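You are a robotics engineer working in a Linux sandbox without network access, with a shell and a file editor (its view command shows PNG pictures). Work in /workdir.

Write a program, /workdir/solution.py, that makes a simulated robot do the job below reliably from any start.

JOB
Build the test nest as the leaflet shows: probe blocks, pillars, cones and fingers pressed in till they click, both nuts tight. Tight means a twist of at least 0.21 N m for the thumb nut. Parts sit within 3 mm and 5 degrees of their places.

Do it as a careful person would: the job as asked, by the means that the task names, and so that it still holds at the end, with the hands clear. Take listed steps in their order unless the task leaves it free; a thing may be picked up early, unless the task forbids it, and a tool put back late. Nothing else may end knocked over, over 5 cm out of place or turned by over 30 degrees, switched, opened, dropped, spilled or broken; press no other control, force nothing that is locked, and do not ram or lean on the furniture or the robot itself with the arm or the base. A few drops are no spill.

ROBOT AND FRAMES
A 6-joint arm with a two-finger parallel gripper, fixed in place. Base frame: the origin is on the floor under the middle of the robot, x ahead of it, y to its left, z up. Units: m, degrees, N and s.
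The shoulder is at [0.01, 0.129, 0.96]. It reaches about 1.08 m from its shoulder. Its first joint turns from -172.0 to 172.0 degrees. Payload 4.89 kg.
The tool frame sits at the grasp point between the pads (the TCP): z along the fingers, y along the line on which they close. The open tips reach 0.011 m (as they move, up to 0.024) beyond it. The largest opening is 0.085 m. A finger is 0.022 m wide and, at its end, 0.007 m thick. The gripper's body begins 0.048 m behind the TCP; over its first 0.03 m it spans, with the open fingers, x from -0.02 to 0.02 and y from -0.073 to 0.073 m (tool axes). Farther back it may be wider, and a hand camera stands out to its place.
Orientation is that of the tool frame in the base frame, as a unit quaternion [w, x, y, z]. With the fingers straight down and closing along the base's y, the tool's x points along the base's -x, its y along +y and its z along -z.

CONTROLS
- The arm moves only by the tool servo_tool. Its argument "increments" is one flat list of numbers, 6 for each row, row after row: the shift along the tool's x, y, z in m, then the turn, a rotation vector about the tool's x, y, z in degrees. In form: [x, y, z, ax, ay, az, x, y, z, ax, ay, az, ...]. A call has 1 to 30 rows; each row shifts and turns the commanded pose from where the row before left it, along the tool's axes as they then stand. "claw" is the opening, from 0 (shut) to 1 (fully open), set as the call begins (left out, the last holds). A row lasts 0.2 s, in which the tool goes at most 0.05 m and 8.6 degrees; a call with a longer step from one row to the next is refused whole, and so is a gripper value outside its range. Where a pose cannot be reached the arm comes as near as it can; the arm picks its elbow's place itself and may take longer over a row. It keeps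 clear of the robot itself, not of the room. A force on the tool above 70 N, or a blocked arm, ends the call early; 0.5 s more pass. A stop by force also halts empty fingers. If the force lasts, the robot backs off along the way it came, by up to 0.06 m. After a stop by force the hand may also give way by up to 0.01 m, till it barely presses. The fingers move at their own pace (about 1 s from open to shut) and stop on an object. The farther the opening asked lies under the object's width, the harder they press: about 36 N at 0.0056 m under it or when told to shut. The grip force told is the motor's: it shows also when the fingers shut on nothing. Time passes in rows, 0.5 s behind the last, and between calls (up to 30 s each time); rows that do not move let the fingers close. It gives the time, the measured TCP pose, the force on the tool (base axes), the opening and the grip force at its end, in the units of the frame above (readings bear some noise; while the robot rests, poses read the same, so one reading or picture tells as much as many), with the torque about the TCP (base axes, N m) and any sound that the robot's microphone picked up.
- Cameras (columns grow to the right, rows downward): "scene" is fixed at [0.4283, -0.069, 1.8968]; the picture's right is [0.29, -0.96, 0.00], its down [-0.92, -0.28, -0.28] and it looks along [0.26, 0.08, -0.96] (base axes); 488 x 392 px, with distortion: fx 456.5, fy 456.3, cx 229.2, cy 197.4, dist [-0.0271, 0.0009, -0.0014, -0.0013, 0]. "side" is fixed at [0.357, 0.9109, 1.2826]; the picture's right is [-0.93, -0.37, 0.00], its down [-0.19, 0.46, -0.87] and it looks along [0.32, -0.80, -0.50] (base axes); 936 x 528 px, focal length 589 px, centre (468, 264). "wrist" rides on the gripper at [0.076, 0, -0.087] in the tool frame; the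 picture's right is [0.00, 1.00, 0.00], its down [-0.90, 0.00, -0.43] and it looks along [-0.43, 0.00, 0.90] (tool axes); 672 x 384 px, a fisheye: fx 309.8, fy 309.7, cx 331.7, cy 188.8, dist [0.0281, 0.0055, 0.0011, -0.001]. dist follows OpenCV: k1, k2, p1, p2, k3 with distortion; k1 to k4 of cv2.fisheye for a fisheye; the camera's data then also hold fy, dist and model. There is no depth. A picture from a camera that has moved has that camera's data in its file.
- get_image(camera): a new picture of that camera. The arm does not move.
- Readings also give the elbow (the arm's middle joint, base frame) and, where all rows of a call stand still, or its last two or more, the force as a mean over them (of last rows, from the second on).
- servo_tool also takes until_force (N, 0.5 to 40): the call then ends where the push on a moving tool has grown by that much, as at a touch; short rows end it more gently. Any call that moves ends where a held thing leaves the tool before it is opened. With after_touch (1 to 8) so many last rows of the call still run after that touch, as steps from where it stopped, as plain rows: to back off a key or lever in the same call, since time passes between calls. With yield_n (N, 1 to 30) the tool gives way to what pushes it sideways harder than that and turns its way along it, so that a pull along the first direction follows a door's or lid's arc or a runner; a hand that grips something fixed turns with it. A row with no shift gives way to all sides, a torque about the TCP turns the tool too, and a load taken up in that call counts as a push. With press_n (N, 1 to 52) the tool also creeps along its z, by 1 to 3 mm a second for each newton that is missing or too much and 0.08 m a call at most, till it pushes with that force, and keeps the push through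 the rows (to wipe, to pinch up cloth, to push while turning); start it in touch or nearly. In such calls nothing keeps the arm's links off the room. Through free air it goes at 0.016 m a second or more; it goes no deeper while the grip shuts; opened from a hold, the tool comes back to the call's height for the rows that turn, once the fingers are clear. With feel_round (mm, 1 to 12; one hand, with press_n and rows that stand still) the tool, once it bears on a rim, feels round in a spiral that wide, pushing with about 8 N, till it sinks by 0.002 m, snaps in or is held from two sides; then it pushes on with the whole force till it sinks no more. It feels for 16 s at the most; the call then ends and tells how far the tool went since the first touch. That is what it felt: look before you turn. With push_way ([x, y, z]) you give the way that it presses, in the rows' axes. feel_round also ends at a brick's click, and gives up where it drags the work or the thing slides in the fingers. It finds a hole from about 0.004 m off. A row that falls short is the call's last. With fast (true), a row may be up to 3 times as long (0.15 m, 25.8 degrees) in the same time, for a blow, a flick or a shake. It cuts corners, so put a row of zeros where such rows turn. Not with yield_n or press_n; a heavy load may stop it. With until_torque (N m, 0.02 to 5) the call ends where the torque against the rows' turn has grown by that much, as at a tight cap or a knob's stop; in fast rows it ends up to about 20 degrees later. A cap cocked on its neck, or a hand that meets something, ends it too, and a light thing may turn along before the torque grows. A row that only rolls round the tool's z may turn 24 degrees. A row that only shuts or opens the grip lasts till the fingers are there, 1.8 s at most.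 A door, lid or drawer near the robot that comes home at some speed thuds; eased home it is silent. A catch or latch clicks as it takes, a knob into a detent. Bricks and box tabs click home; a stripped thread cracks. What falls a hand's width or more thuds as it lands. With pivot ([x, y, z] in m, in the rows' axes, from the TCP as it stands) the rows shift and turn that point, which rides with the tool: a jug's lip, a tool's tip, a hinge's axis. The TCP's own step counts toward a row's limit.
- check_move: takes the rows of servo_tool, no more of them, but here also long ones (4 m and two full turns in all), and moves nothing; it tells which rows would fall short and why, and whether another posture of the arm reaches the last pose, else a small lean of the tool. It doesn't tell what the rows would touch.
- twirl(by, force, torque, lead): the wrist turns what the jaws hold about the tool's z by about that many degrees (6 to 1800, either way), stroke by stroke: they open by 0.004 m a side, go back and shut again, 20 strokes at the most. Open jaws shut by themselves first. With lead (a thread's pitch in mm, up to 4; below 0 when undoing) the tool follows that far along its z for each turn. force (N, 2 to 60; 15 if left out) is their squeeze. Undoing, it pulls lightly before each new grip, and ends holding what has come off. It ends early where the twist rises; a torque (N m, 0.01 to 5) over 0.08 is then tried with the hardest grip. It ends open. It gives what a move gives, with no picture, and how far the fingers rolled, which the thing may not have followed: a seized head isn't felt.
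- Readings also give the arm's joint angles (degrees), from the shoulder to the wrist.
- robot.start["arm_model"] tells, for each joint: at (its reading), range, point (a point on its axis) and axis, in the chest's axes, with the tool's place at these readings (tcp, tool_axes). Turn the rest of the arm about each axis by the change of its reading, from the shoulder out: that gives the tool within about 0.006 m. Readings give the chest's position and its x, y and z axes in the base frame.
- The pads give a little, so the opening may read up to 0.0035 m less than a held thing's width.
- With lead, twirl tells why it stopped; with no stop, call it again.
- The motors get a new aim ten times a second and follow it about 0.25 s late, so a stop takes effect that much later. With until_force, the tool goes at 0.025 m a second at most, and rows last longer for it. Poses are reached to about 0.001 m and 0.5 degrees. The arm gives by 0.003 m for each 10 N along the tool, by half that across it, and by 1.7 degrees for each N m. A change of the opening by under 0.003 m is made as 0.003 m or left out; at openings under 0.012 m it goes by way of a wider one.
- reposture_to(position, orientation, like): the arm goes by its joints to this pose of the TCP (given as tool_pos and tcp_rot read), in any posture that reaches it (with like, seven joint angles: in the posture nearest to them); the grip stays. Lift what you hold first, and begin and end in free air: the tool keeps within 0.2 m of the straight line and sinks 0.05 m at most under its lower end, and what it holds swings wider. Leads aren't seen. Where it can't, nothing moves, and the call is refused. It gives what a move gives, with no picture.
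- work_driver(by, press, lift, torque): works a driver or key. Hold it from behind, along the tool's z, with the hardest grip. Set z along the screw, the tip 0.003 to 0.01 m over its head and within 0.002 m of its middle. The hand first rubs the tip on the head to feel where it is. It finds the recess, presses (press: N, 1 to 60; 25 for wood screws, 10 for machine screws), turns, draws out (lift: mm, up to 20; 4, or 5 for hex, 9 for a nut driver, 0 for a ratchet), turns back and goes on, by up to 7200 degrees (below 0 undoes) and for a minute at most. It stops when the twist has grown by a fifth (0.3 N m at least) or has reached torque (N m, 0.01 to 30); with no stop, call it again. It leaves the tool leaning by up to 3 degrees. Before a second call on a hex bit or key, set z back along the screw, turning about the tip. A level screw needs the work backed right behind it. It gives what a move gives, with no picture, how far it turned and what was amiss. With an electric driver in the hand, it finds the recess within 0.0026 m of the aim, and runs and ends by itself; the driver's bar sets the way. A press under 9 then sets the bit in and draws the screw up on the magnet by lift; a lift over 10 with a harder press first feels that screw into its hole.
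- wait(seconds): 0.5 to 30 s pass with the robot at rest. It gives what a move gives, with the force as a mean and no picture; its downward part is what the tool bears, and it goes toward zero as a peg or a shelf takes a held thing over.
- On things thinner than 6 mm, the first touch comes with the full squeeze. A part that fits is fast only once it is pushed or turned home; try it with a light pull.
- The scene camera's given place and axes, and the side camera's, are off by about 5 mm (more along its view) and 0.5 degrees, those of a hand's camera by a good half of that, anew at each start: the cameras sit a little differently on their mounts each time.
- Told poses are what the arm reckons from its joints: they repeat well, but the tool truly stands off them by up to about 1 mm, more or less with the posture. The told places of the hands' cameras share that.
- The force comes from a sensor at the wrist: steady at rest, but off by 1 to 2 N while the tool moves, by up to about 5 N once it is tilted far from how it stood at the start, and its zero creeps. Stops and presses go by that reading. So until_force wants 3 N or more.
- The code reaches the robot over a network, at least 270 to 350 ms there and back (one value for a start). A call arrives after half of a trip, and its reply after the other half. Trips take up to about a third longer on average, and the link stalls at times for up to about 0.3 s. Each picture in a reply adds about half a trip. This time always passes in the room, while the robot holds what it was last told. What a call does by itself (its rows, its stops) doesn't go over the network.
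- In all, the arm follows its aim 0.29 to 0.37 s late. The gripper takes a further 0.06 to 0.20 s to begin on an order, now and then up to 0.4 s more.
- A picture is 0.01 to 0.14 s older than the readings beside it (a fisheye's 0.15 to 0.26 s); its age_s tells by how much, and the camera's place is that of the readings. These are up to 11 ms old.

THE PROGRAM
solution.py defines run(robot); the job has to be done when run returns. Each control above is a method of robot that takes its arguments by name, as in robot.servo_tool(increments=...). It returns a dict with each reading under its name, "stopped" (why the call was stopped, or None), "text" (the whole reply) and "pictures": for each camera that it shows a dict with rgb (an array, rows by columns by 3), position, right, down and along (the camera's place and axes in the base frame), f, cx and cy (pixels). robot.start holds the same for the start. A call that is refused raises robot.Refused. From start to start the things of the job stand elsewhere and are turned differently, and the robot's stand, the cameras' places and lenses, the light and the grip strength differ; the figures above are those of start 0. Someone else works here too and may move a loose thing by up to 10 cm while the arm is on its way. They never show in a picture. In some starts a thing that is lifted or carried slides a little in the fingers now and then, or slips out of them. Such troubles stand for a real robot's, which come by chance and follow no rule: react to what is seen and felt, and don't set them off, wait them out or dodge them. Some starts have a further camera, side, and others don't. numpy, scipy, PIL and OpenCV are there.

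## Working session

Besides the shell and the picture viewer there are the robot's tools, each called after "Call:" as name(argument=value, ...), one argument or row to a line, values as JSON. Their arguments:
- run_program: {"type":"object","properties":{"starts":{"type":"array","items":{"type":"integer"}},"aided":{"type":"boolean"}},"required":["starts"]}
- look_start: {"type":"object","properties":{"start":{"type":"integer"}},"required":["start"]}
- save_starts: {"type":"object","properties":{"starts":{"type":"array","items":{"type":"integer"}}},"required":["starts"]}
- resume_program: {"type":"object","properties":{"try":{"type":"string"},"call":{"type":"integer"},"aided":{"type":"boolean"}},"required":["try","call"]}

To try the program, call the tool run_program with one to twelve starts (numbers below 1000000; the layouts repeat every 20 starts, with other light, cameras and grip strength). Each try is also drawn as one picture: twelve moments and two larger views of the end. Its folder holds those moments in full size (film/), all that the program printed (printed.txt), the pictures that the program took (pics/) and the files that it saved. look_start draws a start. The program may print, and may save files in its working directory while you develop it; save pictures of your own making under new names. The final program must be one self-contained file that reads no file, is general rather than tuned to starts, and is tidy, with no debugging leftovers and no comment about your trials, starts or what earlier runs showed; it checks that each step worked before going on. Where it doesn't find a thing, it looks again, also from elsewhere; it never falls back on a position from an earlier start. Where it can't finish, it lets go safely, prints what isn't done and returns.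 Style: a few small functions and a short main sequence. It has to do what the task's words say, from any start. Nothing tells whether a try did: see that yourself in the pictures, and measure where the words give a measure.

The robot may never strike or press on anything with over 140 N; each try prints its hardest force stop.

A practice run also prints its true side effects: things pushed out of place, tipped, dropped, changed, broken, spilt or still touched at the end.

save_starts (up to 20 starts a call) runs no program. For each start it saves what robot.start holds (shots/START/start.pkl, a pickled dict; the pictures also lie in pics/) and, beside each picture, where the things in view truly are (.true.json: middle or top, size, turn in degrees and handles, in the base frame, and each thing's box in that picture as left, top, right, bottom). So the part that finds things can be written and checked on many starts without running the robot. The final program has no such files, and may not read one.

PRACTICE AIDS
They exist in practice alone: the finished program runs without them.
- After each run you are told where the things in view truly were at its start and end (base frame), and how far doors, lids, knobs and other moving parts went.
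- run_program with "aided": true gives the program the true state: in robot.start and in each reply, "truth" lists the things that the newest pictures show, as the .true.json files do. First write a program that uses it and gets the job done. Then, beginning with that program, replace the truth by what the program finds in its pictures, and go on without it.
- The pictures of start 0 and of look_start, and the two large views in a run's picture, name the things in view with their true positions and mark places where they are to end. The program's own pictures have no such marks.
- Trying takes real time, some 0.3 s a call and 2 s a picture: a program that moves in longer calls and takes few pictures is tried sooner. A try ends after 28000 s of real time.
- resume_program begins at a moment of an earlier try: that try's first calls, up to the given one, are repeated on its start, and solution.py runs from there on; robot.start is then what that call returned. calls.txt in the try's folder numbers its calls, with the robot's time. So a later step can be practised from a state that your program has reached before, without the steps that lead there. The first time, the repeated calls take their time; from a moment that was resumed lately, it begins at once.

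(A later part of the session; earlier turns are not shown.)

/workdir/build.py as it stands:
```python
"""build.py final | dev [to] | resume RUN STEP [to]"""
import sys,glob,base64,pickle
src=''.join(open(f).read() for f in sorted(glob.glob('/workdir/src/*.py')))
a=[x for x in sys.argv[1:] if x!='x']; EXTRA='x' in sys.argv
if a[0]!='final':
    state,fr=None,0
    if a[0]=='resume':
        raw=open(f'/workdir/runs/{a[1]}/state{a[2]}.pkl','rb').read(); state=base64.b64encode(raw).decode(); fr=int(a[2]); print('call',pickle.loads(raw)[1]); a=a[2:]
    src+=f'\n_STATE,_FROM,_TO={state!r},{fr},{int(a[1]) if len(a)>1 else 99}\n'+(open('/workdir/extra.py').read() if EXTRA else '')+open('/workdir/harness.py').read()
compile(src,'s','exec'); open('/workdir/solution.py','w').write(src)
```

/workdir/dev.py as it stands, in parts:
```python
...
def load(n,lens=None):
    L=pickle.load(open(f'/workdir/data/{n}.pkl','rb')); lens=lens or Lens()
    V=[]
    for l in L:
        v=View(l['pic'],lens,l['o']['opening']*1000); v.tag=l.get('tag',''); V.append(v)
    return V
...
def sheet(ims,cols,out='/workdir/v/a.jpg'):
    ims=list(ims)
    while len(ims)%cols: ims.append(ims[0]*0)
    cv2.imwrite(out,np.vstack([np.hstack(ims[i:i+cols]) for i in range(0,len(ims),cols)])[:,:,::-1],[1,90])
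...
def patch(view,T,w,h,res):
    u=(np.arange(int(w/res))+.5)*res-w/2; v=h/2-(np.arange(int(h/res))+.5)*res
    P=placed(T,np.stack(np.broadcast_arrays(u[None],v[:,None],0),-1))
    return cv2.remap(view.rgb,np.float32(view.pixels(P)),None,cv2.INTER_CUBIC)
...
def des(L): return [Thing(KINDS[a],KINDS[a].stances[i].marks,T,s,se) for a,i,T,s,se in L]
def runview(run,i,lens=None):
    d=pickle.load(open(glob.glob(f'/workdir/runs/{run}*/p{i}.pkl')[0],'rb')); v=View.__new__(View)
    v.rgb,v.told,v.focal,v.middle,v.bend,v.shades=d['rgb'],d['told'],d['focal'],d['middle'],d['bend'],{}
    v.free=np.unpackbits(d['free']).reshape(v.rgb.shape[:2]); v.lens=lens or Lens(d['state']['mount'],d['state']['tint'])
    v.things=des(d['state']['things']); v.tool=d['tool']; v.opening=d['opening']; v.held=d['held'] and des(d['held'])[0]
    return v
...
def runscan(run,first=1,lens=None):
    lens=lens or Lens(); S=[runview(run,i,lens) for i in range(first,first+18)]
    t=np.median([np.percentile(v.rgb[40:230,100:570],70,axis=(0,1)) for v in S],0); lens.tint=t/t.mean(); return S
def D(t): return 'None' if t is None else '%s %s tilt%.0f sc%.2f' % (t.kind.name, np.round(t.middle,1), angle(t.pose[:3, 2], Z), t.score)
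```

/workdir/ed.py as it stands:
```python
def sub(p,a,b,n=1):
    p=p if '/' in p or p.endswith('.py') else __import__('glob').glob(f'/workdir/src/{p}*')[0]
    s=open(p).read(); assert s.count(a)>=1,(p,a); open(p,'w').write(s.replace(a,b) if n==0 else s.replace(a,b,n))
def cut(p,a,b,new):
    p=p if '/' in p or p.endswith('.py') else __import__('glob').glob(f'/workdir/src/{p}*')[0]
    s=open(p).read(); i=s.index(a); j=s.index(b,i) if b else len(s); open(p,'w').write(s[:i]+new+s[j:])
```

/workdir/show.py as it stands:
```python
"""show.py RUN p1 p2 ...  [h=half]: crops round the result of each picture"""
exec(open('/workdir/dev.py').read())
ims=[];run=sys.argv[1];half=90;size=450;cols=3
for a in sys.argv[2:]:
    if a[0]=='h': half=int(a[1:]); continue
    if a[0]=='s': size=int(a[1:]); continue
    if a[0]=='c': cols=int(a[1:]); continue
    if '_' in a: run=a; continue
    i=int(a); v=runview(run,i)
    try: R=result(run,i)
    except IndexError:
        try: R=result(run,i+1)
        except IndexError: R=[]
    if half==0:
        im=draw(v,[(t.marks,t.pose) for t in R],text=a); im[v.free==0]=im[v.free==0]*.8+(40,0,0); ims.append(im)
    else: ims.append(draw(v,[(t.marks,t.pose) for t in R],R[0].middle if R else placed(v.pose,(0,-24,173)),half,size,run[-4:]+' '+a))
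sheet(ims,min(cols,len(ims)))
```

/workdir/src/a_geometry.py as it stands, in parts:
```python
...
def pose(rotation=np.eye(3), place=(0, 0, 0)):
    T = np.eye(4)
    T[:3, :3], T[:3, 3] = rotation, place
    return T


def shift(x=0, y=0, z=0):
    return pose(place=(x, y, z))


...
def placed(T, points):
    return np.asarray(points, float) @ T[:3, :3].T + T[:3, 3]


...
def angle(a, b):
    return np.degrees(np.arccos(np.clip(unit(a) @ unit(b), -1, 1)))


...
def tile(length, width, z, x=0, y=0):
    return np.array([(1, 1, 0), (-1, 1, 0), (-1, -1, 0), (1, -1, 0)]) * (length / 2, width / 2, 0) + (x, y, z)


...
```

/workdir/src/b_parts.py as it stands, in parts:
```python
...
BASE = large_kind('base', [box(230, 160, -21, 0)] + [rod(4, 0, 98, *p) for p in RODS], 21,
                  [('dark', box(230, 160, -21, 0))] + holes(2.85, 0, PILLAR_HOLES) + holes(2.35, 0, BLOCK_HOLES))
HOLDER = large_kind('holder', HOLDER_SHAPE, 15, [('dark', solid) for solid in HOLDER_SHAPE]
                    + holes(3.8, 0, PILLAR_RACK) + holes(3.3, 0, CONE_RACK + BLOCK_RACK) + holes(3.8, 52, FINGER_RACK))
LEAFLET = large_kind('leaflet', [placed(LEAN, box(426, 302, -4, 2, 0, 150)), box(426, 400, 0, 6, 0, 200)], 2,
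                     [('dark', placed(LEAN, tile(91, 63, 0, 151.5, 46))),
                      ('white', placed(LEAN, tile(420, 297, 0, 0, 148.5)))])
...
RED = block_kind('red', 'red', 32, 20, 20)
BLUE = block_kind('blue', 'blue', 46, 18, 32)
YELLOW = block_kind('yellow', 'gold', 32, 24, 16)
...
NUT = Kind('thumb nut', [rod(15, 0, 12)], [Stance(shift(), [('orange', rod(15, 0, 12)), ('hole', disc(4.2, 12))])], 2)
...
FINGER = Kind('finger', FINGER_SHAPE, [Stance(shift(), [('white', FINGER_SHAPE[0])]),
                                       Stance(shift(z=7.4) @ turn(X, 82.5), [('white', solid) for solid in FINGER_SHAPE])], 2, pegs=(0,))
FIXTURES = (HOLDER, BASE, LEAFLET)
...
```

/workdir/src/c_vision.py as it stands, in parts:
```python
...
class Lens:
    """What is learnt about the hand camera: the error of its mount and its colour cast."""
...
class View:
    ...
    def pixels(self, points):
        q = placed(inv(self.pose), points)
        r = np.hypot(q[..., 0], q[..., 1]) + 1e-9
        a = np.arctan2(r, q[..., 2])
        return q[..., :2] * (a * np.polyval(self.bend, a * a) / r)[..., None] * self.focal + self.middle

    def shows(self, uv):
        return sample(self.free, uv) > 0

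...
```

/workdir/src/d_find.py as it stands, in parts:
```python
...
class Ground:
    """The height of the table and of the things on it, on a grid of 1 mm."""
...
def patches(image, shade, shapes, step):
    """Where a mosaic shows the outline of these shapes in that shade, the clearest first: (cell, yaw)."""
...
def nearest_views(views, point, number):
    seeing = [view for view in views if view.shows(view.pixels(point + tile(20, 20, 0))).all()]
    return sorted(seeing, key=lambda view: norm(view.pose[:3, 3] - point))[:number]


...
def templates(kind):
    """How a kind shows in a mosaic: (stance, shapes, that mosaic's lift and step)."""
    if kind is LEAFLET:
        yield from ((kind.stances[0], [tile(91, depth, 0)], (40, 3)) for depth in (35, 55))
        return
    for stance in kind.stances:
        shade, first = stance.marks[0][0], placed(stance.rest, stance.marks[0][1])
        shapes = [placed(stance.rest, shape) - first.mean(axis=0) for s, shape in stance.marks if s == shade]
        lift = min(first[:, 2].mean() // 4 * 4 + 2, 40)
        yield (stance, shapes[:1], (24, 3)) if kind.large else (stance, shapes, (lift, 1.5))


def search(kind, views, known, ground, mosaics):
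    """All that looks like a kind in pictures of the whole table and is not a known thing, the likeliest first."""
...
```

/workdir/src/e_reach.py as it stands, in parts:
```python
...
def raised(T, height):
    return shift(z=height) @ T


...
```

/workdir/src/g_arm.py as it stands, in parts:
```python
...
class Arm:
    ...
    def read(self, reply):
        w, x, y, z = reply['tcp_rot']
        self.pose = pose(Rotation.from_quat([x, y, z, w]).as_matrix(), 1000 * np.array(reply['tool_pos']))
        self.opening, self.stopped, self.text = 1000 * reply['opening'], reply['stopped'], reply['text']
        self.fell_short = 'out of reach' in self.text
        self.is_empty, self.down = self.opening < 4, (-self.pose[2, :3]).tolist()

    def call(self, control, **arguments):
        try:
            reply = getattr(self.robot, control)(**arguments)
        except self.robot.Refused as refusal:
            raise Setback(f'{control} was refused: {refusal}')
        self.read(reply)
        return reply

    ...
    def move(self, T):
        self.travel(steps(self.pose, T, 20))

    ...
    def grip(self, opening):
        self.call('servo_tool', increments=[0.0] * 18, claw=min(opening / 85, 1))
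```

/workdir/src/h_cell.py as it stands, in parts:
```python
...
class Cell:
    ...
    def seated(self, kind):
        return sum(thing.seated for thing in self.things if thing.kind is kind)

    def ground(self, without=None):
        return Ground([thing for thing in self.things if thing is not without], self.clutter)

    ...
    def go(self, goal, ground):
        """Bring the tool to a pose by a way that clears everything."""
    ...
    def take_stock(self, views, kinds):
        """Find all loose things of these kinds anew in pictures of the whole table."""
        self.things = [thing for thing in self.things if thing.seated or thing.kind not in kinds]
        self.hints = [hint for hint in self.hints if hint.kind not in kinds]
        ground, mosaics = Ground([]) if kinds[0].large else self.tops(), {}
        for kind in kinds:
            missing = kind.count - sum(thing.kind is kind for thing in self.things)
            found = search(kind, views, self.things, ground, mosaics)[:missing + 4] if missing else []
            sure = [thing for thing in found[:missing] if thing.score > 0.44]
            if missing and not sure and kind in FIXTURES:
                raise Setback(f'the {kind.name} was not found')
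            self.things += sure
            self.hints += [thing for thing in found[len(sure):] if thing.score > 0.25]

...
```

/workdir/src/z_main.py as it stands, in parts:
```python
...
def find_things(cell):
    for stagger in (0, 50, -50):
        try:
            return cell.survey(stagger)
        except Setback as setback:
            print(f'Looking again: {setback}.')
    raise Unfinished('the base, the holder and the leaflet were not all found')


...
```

```bash
cd /workdir; export OMP_NUM_THREADS=1; python show.py 020_start60 97 98 h60 s400 020_start78 121 122 c4; python lg.py 020_start79 -q | head -50 | cut -c1-150
```

```text
== 020_start79
Looking again: the leaflet was not found.
 survey p44 mount [-0.2 -1.8 -6.2 -0.3 0.2 -0. ]
 base [637.6 -90.7 750.5] tilt0 yaw-87 sc0.65
 holder [553.6 210.4 747.5] tilt0 yaw-90 sc0.87
 leaflet [858.2 -92.5 871.4] tilt0 yaw-100 sc0.87
 carrier plate [ 437.3 -360.8 759.2] tilt0 yaw-110 sc0.78
 board [ 651.8 -295.3 756.6] tilt1 yaw-83 sc0.79
 press bar [ 405.3 -104.1 746. ] tilt2 yaw90 sc0.66
 red block [406.2 261.6 751.4] tilt102 yaw165 sc0.76
 blue block [501.4 61.1 747.8] tilt95 yaw41 sc1.14
 thumb nut [ 519.5 -529.6 748.3] tilt5 yaw-0 sc0.89
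 thumb nut [ 649.1 -531.5 749.4] tilt6 yaw3 sc0.88
 yellow block [581.8 69.5 751.1] tilt85 yaw-113 sc1.02
 pillar [741.2 220.7 744.6] tilt92 yaw-122 sc0.82
 pillar [380.8 215.6 744.9] tilt96 yaw138 sc0.82
 pillar [698.7 326.6 744.9] tilt95 yaw116 sc0.81
 pillar [400.4 347. 745.8] tilt92 yaw92 sc0.80
 finger [658.8 182.3 811.8] tilt1 yaw1 sc0.90
 finger [658.7 238.2 812.1] tilt1 yaw-1 sc0.89
 sleeve [ 792.5 -395.8 758.8] tilt0 yaw-1 sc0.90
 sleeve [ 577.5 -457.9 759.4] tilt0 yaw-0 sc0.74
 cone [433.9 64.8 745.9] tilt90 yaw75 sc0.64
 cone [661.3 377.3 746.5] tilt92 yaw-139 sc0.62
 cone [411.4 389.8 744.4] tilt84 yaw-53 sc0.62
 cone [393.8 93.3 744.9] tilt82 yaw-71 sc0.58
 hints [(leaflet, 0.25), (press bar, 0.44), (press bar, 0.44), (press bar, 0.31), (press bar, 0.29), (finger, 0.31), (cone, 0.54), (cone, 0.51), (cone
STEP 0 red block c91 t162 real388 cpu58
 inspect p46 red block [406.2 261.6 751.4] tilt102 yaw165 sc0.76 -> red block [406.3 261.3 751.8] tilt109 yaw162 sc0.78
 truth red probe block [ 1.8 -0.3 1.3] tilt 110 size [0.02, 0.032, 0.041]
 move red block set_down goal [ 9.1 0.2 10. ] up0.0 w32 worth0.95 short0.0 spread5 pick tilt6 cam0.1 slant14 at [397.1 263.1 765.3]
 aim p47 held [ 0.1 0.5 0.4 0. -0. 0. ] sc0.67>0.71 T [546.8 213.6 781.1]
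 truth red probe block [ 1.3 -0.4 1.4] tilt 91 size [0.02, 0.032, 0.041]
 inspect p49 red block [548.6 210.4 765. ] tilt90 yaw120 sc1.00 -> red block [549. 209.8 765.3] tilt90 yaw121 sc0.94
 truth red probe block [1.3 0. 0.7] tilt 90 size [0.02, 0.032, 0.041]
 move red block set_down goal [-75. 30. 0.] up1.0 w32 worth0.86 short0.0 spread5 pick tilt50 cam0.8 slant40 at [541. 223.3 779. ]
 aim p50 held [-0. -0.4 -1.3 0. -0. -0. ] sc0.36>0.62 T [583.8 299.6 781.5]
 truth red probe block [ 0. 0.3 -0.6] tilt 0 size [0.02, 0.032, 0.041]
 inspect p52 red block [583.8 285.3 765.5] tilt0 yaw-0 sc1.00 -> red block [582.9 286.4 765.7] tilt0 yaw0 sc0.94
 truth red probe block [ 1.1 -0.4 1.3] tilt 0 size [0.02, 0.032, 0.041]
 move red block press_in goal [-40. 18. 0.] up1.0 w32 worth1.00 short0.0 spread5 pick tilt0 cam0.0 slant0 at [582.9 286.9 780.6]
 aim p53 held [ 0. 0.9 2.4 0.1 -0. -0. ] sc0.67>0.68 T [653.4 -50.2 784.6]
 truth red probe block [ 0.2 -0.2 1.5] tilt 1 size [0.02, 0.032, 0.041]
STEP 1 yellow block c140 t307 real572 cpu66
 inspect p55 yellow block [581.8 69.5 751.1] tilt85 yaw-113 sc1.02 -> yellow block [582. 70.1 751.7] tilt90 yaw-112 sc0.87
 truth yellow probe block [1.4 0.4 0.3] tilt 90 size [0.032, 0.024, 0.041]
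 move yellow block press_in goal [34. 22. 0.] up1.0 w32 worth0.71 short0.0 spread3 pick tilt50 cam0.8 slant40 at [574.8 52.1 769.3]
 aim p56 held [ 0.1 -0.4 -0.6 0.2 0. 0. ] sc0.60>0.70 T [ 644. -124.4 791.7]
 truth yellow probe block [ 0.2 -0.4 -0. ] tilt 0 size [0.032, 0.024, 0.041]
STEP 2 blue block c157 t354 real629 cpu69Traceback (most recent call last):
  File "/workdir/show.py", line 17, in <module>
    sheet(ims,min(cols,len(ims)))
    ~~~~~^^^^^^^^^^^^^^^^^^^^^^^^
  File "<string>", line 28, in sheet
    return _nx.concatenate(arrs, 1, dtype=dtype, casting=casting)
           ~~~~~~~~~~~~~~~^^^^^^^^^^^^^^^^^^^^^^^^^^^^^^^^^^^^^^^
ValueError: all the input array dimensions except for the concatenation axis must match exactly, but along dimension 0, the array at index 0 has size 450 and the array at index 2 has size 400
Traceback (most recent call last):
  File "/workdir/lg.py", line 24, in <module>
    print(re.sub(r' +',' ',l)[:260])
    ~~~~~^^^^^^^^^^^^^^^^^^^^^^^^^^^
BrokenPipeError: [Errno 32] Broken pipe
```

View /workdir/v/a.jpg

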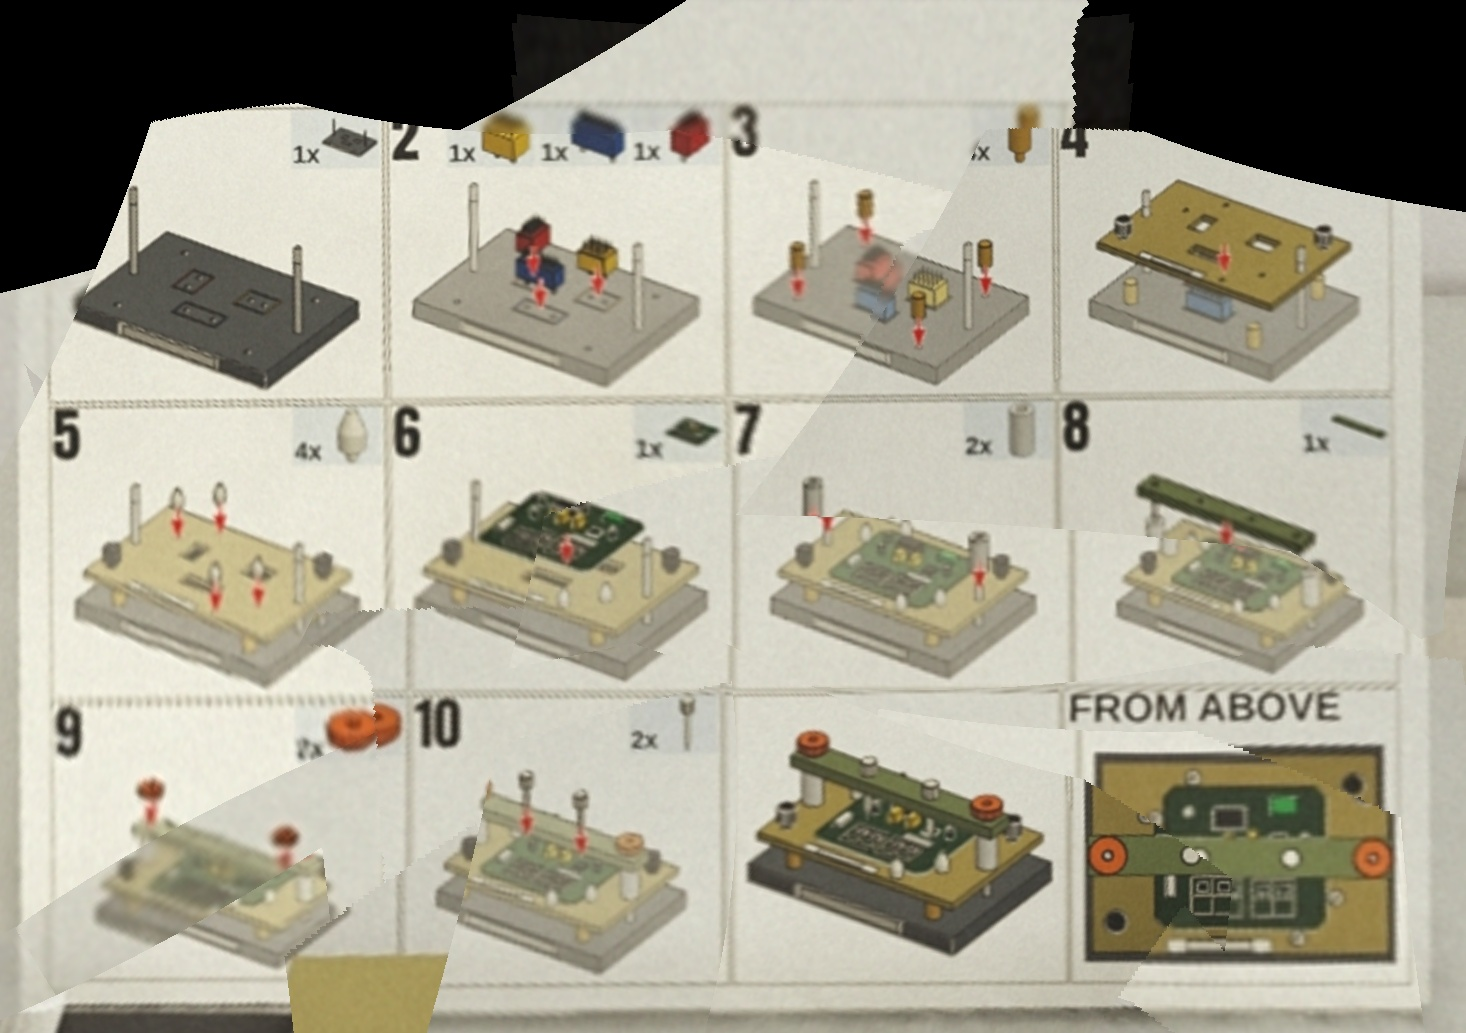

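```bash
cd /workdir; export OMP_NUM_THREADS=1; python show.py 020_start60 h60 s320 c4 97 98 020_start78 121 122
```

```text
(no output)
```

View /workdir/v/a.jpg

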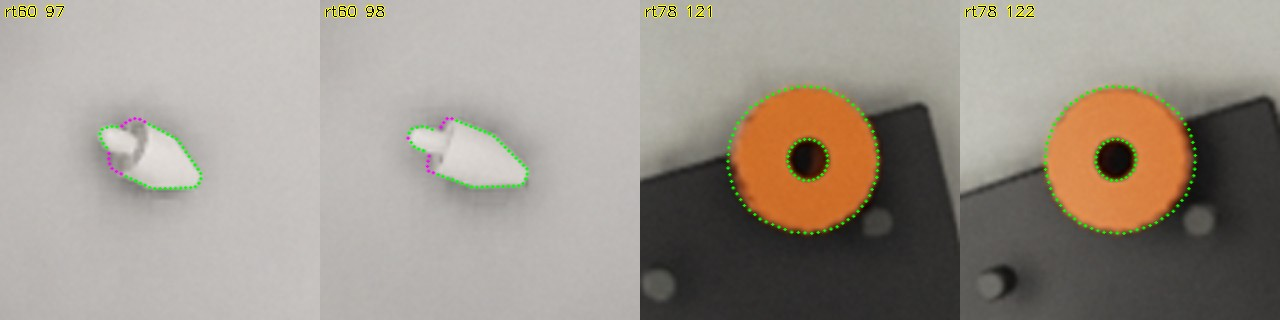

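```bash
cd /workdir; export OMP_NUM_THREADS=1; cat > t47.py <<'EOF'
exec(open('dev.py').read())
S=runscan('020_start79')
g=Ground([]); mos={}
known=[]
for k in FIXTURES:
    F=search(k,S,known,g,mos); print([D(t) for t in F[:3]]); known+=F[:1] if F[0].score>.44 else []
im,P=mos[(40,3)]
for st,sh,se in templates(LEAFLET):
    pk=patches(im,'dark',sh,3)
    neutral = cv2.blur(np.float32(np.ptp(im, axis=2) < 0.15), (80,) * 2)
    print([(i,P[c].round().tolist(),round(float(neutral[c]),2),len(nearest_views(S,P[c],3))) for i,(c,y) in enumerate(pk) if norm(P[c][:2]-(780,-240))<70])
sheet([np.clip(im[::-1,::-1]*190,0,255).astype(np.uint8).repeat(2,0).repeat(2,1)],1)
EOF
timeout 500 python t47.py; grep -h "^    leaflet" runs/01[57]*/out.txt runs/020*/out.txt | awk '{print $NF}' | sort | uniq -c; grep -l "Looking again" runs/*/out.txt
```

```text
['holder [555.8 207.9 747.5] tilt0 sc0.70']
['base [638.  -92.7 750.5] tilt0 sc0.65', 'base [342.1 -55.7 750.5] tilt0 sc0.17', 'base [ 628.5 -236.   750.5] tilt0 sc0.16']
['leaflet [977.9 112.9 871.4] tilt0 sc0.56', 'leaflet [ 643.7 -208.2  871.4] tilt0 sc0.41', 'leaflet [487.2  95.3 871.4] tilt0 sc0.37']
[(48, [772.0, -234.0, 780.0], 0.94, 3), (152, [802.0, -243.0, 780.0], 0.94, 3), (167, [748.0, -210.0, 780.0], 0.93, 3), (219, [736.0, -282.0, 780.0], 0.95, 3), (287, [811.0, -267.0, 780.0], 0.95, 3), (344, [763.0, -285.0, 780.0], 0.96, 3), (349, [736.0, -252.0, 780.0], 0.94, 3)]
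[(44, [799.0, -240.0, 780.0], 0.94, 3), (110, [793.0, -261.0, 780.0], 0.95, 3), (179, [748.0, -204.0, 780.0], 0.93, 3), (212, [844.0, -231.0, 780.0], 0.93, 3), (259, [766.0, -276.0, 780.0], 0.95, 3), (281, [763.0, -294.0, 780.0], 0.96, 3), (350, [745.0, -294.0, 780.0], 0.96, 3)]
      1 sc0.81
      2 sc0.84
      2 sc0.85
      7 sc0.86
      7 sc0.87
     10 sc0.88
      8 sc0.89
      6 sc0.90
     28 sc0.91
     13 sc0.92
     16 sc0.93
      4 sc0.94
runs/015_start24/out.txt
runs/015_start27/out.txt
runs/015_start39/out.txt
runs/018_start46/out.txt
runs/019_start39/out.txt
runs/020_start79/out.txt
```

View /workdir/v/a.jpg

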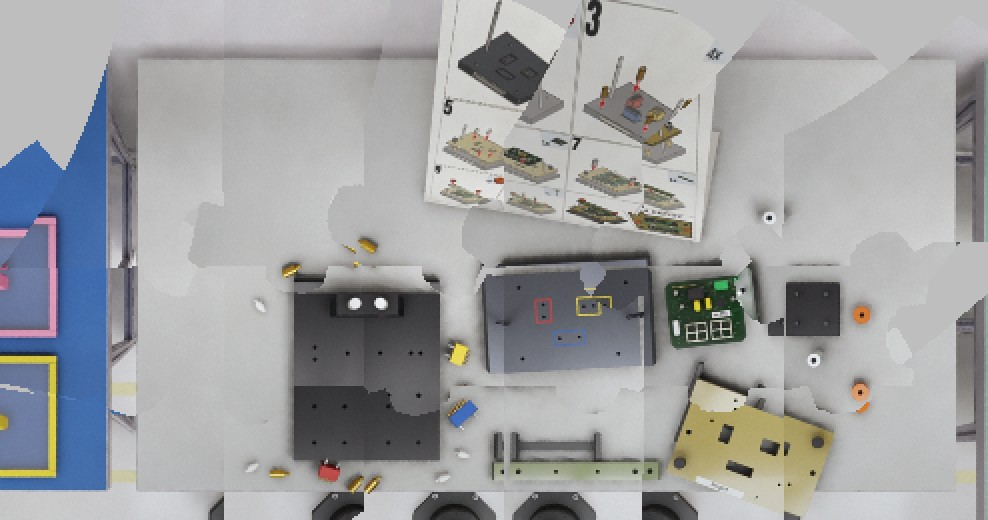

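```bash
cd /workdir; export OMP_NUM_THREADS=1; grep -h "Looking again" runs/*/out.txt; cat > t47.py <<'EOF'
exec(open('dev.py').read())
import glob
depths=eval(sys.argv[1])
_t=templates
def templates(kind):
    if kind is LEAFLET: return [(kind.stances[0],[tile(91,d,0)],(40,3)) for d in depths]
    return _t(kind)
R=sorted(glob.glob('runs/015_*')+glob.glob('runs/017_*')+glob.glob('runs/020_*')+glob.glob('runs/019_*'))[int(sys.argv[2])::2]
for d in R:
    if not glob.glob(d+'/state0.pkl'): continue
    st=pickle.load(open(d+'/state0.pkl','rb'))[0]; K=des(st['things']); L=[t for t in K if t.kind is LEAFLET][0]
    known=[t for t in K if t.kind in (BASE,HOLDER)]
    out=[]
    for lens in (Lens(),Lens(st['mount'],calibrated=True)):
        S=runscan(d.split('/')[1],1,lens); F=search(LEAFLET,S,known,Ground([]),{})
        ok=[t.score for t in F if norm(t.middle-L.middle)<25]; bad=[t.score for t in F if norm(t.middle-L.middle)>=25]
        out.append('%.2f/%.2f'%(max(ok,default=0),max(bad,default=0)))
    print(d[5:],*out,flush=True)
EOF
(timeout 550 python t47.py "(35,55,22)" 0 > o1.txt 2>&1 &) ; timeout 550 python t47.py "(35,55,22)" 1 > o2.txt 2>&1; sleep 15; paste o1.txt o2.txt
```

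```text
Looking again: the base was not found.
Looking again: the base was not found.
Looking again: the base was not found.
Looking again: the base was not found.
Looking again: the leaflet was not found.
Looking again: the base was not found.
Looking again: the leaflet was not found.
Looking again: the leaflet was not found.
015_start20 0.71/0.39 0.93/0.25	015_start23 0.91/0.44 0.93/0.36
015_start30 0.86/0.40 0.89/0.26	015_start27 0.61/0.48 0.92/0.35
015_start33 0.88/0.51 0.89/0.28	015_start31 0.88/0.08 0.86/0.08
015_start39 0.89/0.43 0.93/0.35	015_start38 0.85/0.37 0.90/0.21
015_start45 0.84/0.48 0.92/0.35	015_start42 0.91/0.36 0.91/0.27
017_start41 0.87/0.42 0.84/0.17	015_start57 0.90/0.37 0.91/0.36
017_start47 0.89/0.53 0.91/0.35	017_start46 0.87/0.59 0.91/0.23
017_start49 0.89/0.42 0.90/0.27	017_start48 0.89/0.40 0.90/0.35
017_start52 0.90/0.29 0.91/0.17	017_start51 0.90/0.35 0.92/0.20
017_start54 0.91/0.41 0.92/0.22	017_start53 0.73/0.50 0.85/0.34
017_start56 0.88/0.36 0.87/0.27	017_start55 0.90/0.31 0.86/0.28
020_start60 0.88/0.28 0.93/0.20	017_start58 0.86/0.40 0.88/0.21
020_start63 0.90/0.47 0.92/0.38	020_start62 0.90/0.38 0.91/0.20
020_start65 0.88/0.45 0.89/0.33	020_start64 0.90/0.60 0.94/0.27
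020_start70 0.87/0.42 0.84/0.34	020_start68 0.88/0.43 0.94/0.29
020_start76 0.90/0.39 0.81/0.43	020_start71 0.84/0.35 0.91/0.25
020_start78 0.75/0.39 0.86/0.22	020_start77 0.91/0.15 0.89/0.14
	020_start79 0.89/0.56 0.93/0.41
```

```bash
cd /workdir; export OMP_NUM_THREADS=1; grep "Looking again" runs/*/out.txt; python - <<'EOF'
from ed import *
sub('d_',"for depth in (35, 55))","for depth in (35, 55, 22))")
EOF
cat > t47.py <<'EOF'
exec(open('dev.py').read())
import glob
R=sorted(glob.glob('runs/015_*')+glob.glob('runs/017_*')+glob.glob('runs/020_*')+glob.glob('runs/018_*')+glob.glob('runs/019_*'))[int(sys.argv[1])::2]
for d in R:
    if not glob.glob(d+'/p18.pkl'): continue
    f=sorted(glob.glob(d+'/state*.pkl'))
    if not f: print(d,'nostate'); continue
    st=pickle.load(open(f[0],'rb'))[0]; K=des(st['things'])
    out=[]
    S=runscan(d.split('/')[1],1); known=[]; mos={}
    for k in (HOLDER,BASE):
        L=[t for t in K if t.kind is k][0]
        F=search(k,S,known,Ground([]),mos); known+=F[:1]
        ok=[t.score for t in F if norm(t.middle-L.middle)<25]; bad=[t.score for t in F if norm(t.middle-L.middle)>=25]
        out.append('%.2f/%.2f'%(max(ok,default=0),max(bad,default=0)))
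    print(d[5:],*out,flush=True)
EOF
(timeout 550 python t47.py 0 > o1.txt 2>&1 &) ; timeout 550 python t47.py 1 > o2.txt 2>&1; sleep 15; paste o1.txt o2.txt
```

```text
runs/015_start24/out.txt:Looking again: the base was not found.
runs/015_start24/out.txt:Looking again: the base was not found.
runs/015_start24/out.txt:Looking again: the base was not found.
runs/015_start27/out.txt:Looking again: the base was not found.
runs/015_start39/out.txt:Looking again: the leaflet was not found.
runs/018_start46/out.txt:Looking again: the base was not found.
runs/019_start39/out.txt:Looking again: the leaflet was not found.
runs/020_start79/out.txt:Looking again: the leaflet was not found.
015_start20 0.59/0.39 0.57/0.25	015_start23 0.83/0.00 0.65/0.17
runs/015_start24 nostate	015_start27 0.62/0.14 0.66/0.20
015_start30 0.79/0.00 0.84/0.26	015_start31 0.86/0.00 0.81/0.00
015_start33 0.74/0.00 0.89/0.00	015_start38 0.82/0.00 0.85/0.12
015_start39 0.78/0.00 0.86/0.18	015_start42 0.90/0.00 0.75/0.00
015_start45 0.79/0.00 0.74/0.00	015_start57 0.84/0.00 0.71/0.00
017_start41 0.89/0.00 0.88/0.00	017_start46 0.89/0.00 0.73/0.00
017_start47 0.81/0.00 0.78/0.18	017_start48 0.78/0.00 0.71/0.22
017_start49 0.84/0.00 0.80/0.00	017_start51 0.81/0.00 0.77/0.08
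017_start52 0.79/0.00 0.72/0.00	017_start53 0.63/0.21 0.62/0.24
017_start54 0.76/0.00 0.79/0.00	017_start55 0.93/0.00 0.86/0.00
017_start56 0.92/0.00 0.85/0.00	017_start58 0.81/0.00 0.84/0.18
runs/018_start41 nostate	runs/018_start46 nostate
runs/018_start48 nostate	runs/018_start49 nostate
runs/018_start54 nostate	runs/018_start55 nostate
runs/018_start56 nostate	runs/018_start57 nostate
runs/019_start39 nostate	runs/019_start41 nostate
runs/019_start46 nostate	runs/019_start48 nostate
runs/019_start54 nostate	runs/019_start55 nostate
runs/019_start56 nostate	runs/019_start57 nostate
020_start60 0.79/0.00 0.79/0.00	020_start62 0.78/0.00 0.76/0.00
020_start63 0.82/0.00 0.81/0.00	020_start64 0.80/0.00 0.75/0.19
020_start65 0.82/0.00 0.77/0.00	020_start68 0.81/0.00 0.74/0.00
020_start70 0.81/0.00 0.88/0.00	020_start71 0.78/0.00 0.73/0.00
020_start76 0.75/0.00 0.83/0.00	020_start77 0.75/0.00 0.70/0.20
020_start78 0.78/0.00 0.71/0.20	020_start79 0.70/0.00 0.65/0.17
```

```bash
cd /workdir; export OMP_NUM_THREADS=1; grep -A4 "Looking" runs/018_start46/out.txt | cut -c1-150; grep -A6 "  survey" runs/018_start46/out.txt | head; cat > t48.py <<'EOF'
exec(open('dev.py').read())
ims=[]
for r in ('018_start46','015_start24'):
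    S=runscan(r); g=Ground([]); mos={}; known=[]
    for k in FIXTURES:
        F=search(k,S,known,g,mos); print([D(t) for t in F[:2]]); known+=F[:1] if F[0].score>.44 else []
    ims.append(np.clip(mos[(24,3)][0][::-1,::-1]*190,0,255).astype(np.uint8))
sheet(ims,2)
EOF
timeout 500 python t48.py
```

```text
Looking again: the base was not found.
   - c38 t62 n3 {'claw': 0.0} p[788.6 488.  965.1] F[0.3, -0.3, -0.6] M[0.01, 0.04, 0.02] o0.0  mean force: [0.2, -0.46, -0.64]
   - c39 t65 n9  p[491.7 538.  965.1] F[0.7, 0.2, -0.2] M[-0.04, 0.1, 0.02] o0.0  mean force: [-0.15, 0.15, -0.29]
   - c41 t68 n7  p[502.7 333.7 965.3] F[0.6, 0.5, -0.4] M[-0.07, 0.1, 0.02] o0.0  mean force: [0.01, -0.15, -0.48]
   - c43 t70 n7  p[510.5 129.2 964.1] F[0.6, 0.9, 0.0] M[-0.13, 0.09, 0.03] o0.0  mean force: [0.04, -0.05, -0.25]
  survey p44 mount [-2.3 -1.4  2.7 -0.2  0.2  0. ] 
    base [682.7 104.4 750.5] tilt0 yaw-87 sc0.88 
    holder [606.5 359.3 747.5] tilt0 yaw-90 sc0.91 
    leaflet [913.4  24.7 871.4] tilt0 yaw-84 sc0.90 
    carrier plate [ 538.3 -223.3  758.4] tilt0 yaw-94 sc0.71 
    board [ 710.7 -185.5  756.3] tilt1 yaw96 sc0.82 
    press bar [485.9  87.1 760.8] tilt0 yaw-85 sc0.80 
['holder [606.3 360.9 747.5] tilt0 sc0.90']
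['base [681.5 104.9 750.5] tilt0 sc0.27', 'base [672.5 260.  750.5] tilt0 sc0.24']
['leaflet [918.1  22.2 871.4] tilt0 sc0.88', 'leaflet [796.1 508.7 871.4] tilt0 sc0.56']
['holder [602.1 209.7 747.5] tilt0 sc0.80']
['base [617.5 -76.5 750.5] tilt0 sc0.75', 'base [ 708.9 -370.4  750.5] tilt0 sc0.22']
['leaflet [909.8 -46.8 871.4] tilt0 sc0.88', 'leaflet [790.9 359.1 871.4] tilt0 sc0.59']
```

View /workdir/v/a.jpg

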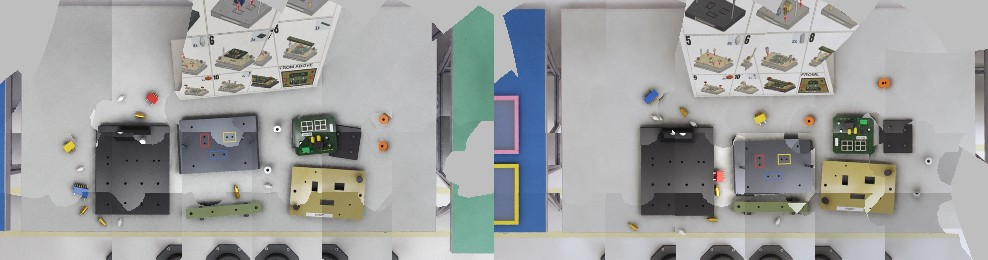

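```bash
cd /workdir; export OMP_NUM_THREADS=1; python - <<'EOF'
from ed import *
sub('h_',"if thing.score > 0.44]","if thing.score > (0.65 if kind is LEAFLET else 0.44)]")
sub('z_',"for stagger in (0, 50, -50):\n        try:","for stagger in (0, 50, -50, 25, -25):\n        try:")
EOF
grep -hE "^  inspect.*-> (blue|red|yellow) block.*tilt0" runs/020_*/out.txt | head -0; grep -E "^  inspect.*-> (blue|red|yellow) block.*tilt0" runs/020_*/out.txt runs/017_*/out.txt | awk '{print $1,$3,$4}' | head -20
```

```text
runs/020_start60/out.txt: p34 red
runs/020_start62/out.txt: p31 red
runs/020_start63/out.txt: p34 red
runs/020_start63/out.txt: p43 yellow
runs/020_start64/out.txt: p34 red
runs/020_start65/out.txt: p28 red
runs/020_start68/out.txt: p34 red
runs/020_start70/out.txt: p34 red
runs/020_start71/out.txt: p31 red
runs/020_start76/out.txt: p31 red
runs/020_start76/out.txt: p40 yellow
runs/020_start77/out.txt: p34 red
runs/020_start77/out.txt: p36 red
runs/020_start77/out.txt: p38 red
runs/020_start77/out.txt: p52 yellow
runs/020_start78/out.txt: p31 red
runs/020_start79/out.txt: p52 red
runs/017_start41/out.txt: p31 red
runs/017_start46/out.txt: p34 red
runs/017_start46/out.txt: p40 yellow
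```

```bash
cd /workdir; export OMP_NUM_THREADS=1; cat > t49.py <<'EOF'
exec(open('dev.py').read())
import glob,re
ims=[]
# seated blocks, rectified at the height of their tops, from the closest views before the carrier goes on
for d in ('020_start62','020_start65','020_start76'):
    st=pickle.load(open(f'runs/{d}/state7.pkl','rb')); a=pickle.load(open(f'runs/{d}/state3.pkl','rb'))[2]
    K=des(st[0]['things'])
    V=[runview(d,i) for i in list(range(a+1,st[2]+1))]
    for k in (RED,YELLOW,BLUE):
        t=[t for t in K if t.kind is k][0]
        W=[v for v in V if v.shows(v.pixels(placed(t.pose,tile(50,30,21)))).all()]
        W.sort(key=lambda v:norm(v.pose[:3,3]-t.middle)*(1+angle(v.pose[:3,3]-t.middle,Z)/30))
        ims.append(patch(W[0],t.pose@shift(z=25),64,44,.16))
sheet(ims,3)
EOF
timeout 500 python t49.py
```

```text
(no output)
```

View /workdir/v/a.jpg

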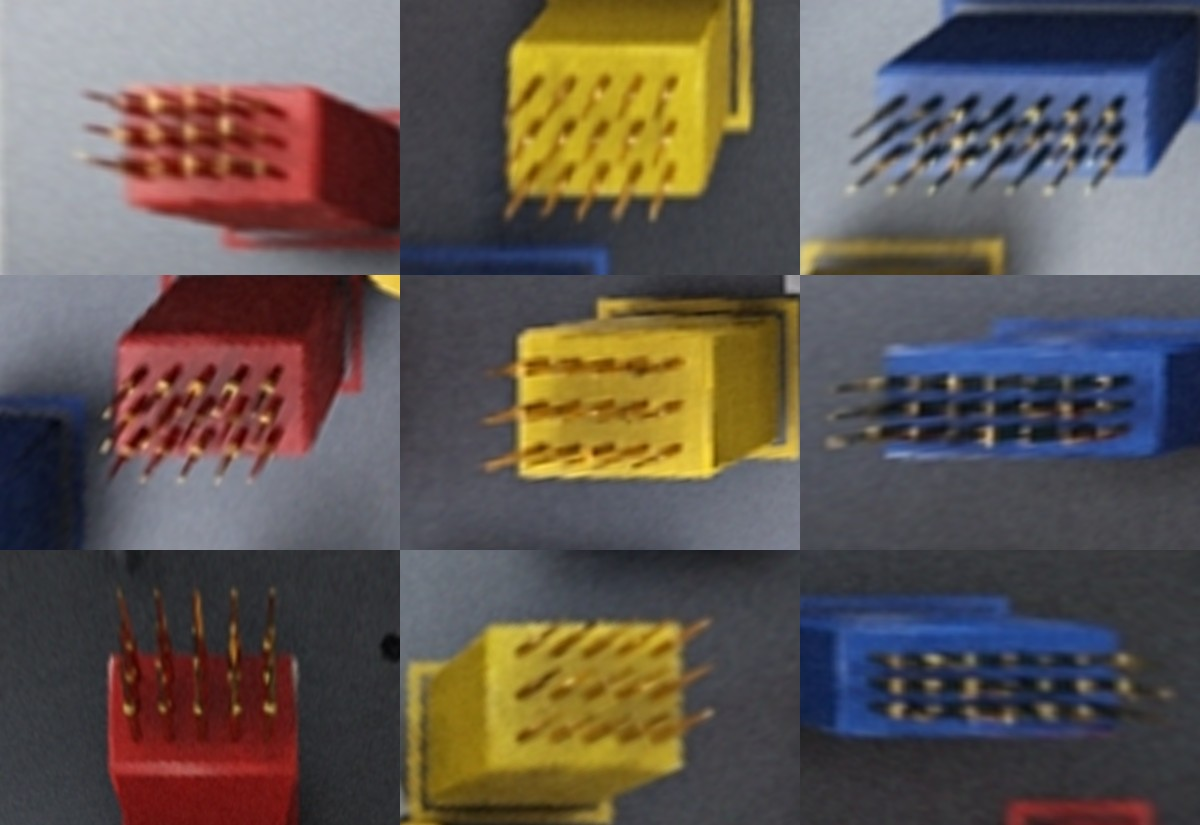

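```bash
cd /workdir; export OMP_NUM_THREADS=1; grep -hE "move (red|blue|yellow) block.* w41" runs/020*/out.txt runs/017*/out.txt | wc -l; cp extra.py extra_carrier.py; cat > extra.py <<'EOF'

_NUTS=[]
_let_go=let_go
def let_go(cell, move, seated):
    if move.thing.kind is NUT and seated: _NUTS.append(cell.arm.pose)
    return _let_go(cell, move, seated)
_install0=install
def install(cell, kind, *a):
    _install0(cell, kind, *a)
    if cell.seated(FINGER)==2:
        arm=cell.arm
        for T in _NUTS:
            arm.grip(38); cell.go(raised(T,40),cell.ground()); arm.move(T)
            r=arm.call('twirl',by=90,force=20,torque=0.21,lead=1.25)
            print('RECHECK',r['fingers rolled'],r['text'].replace('\n',' | ')[-330:])
            arm.grip(38); arm.move(raised(T,45))
EOF
python build.py dev x; timeout 500 python t17.py 1
```

```text
6
1: scan 18 cal 8 t1448 moves29 pics119 cpu72s
```

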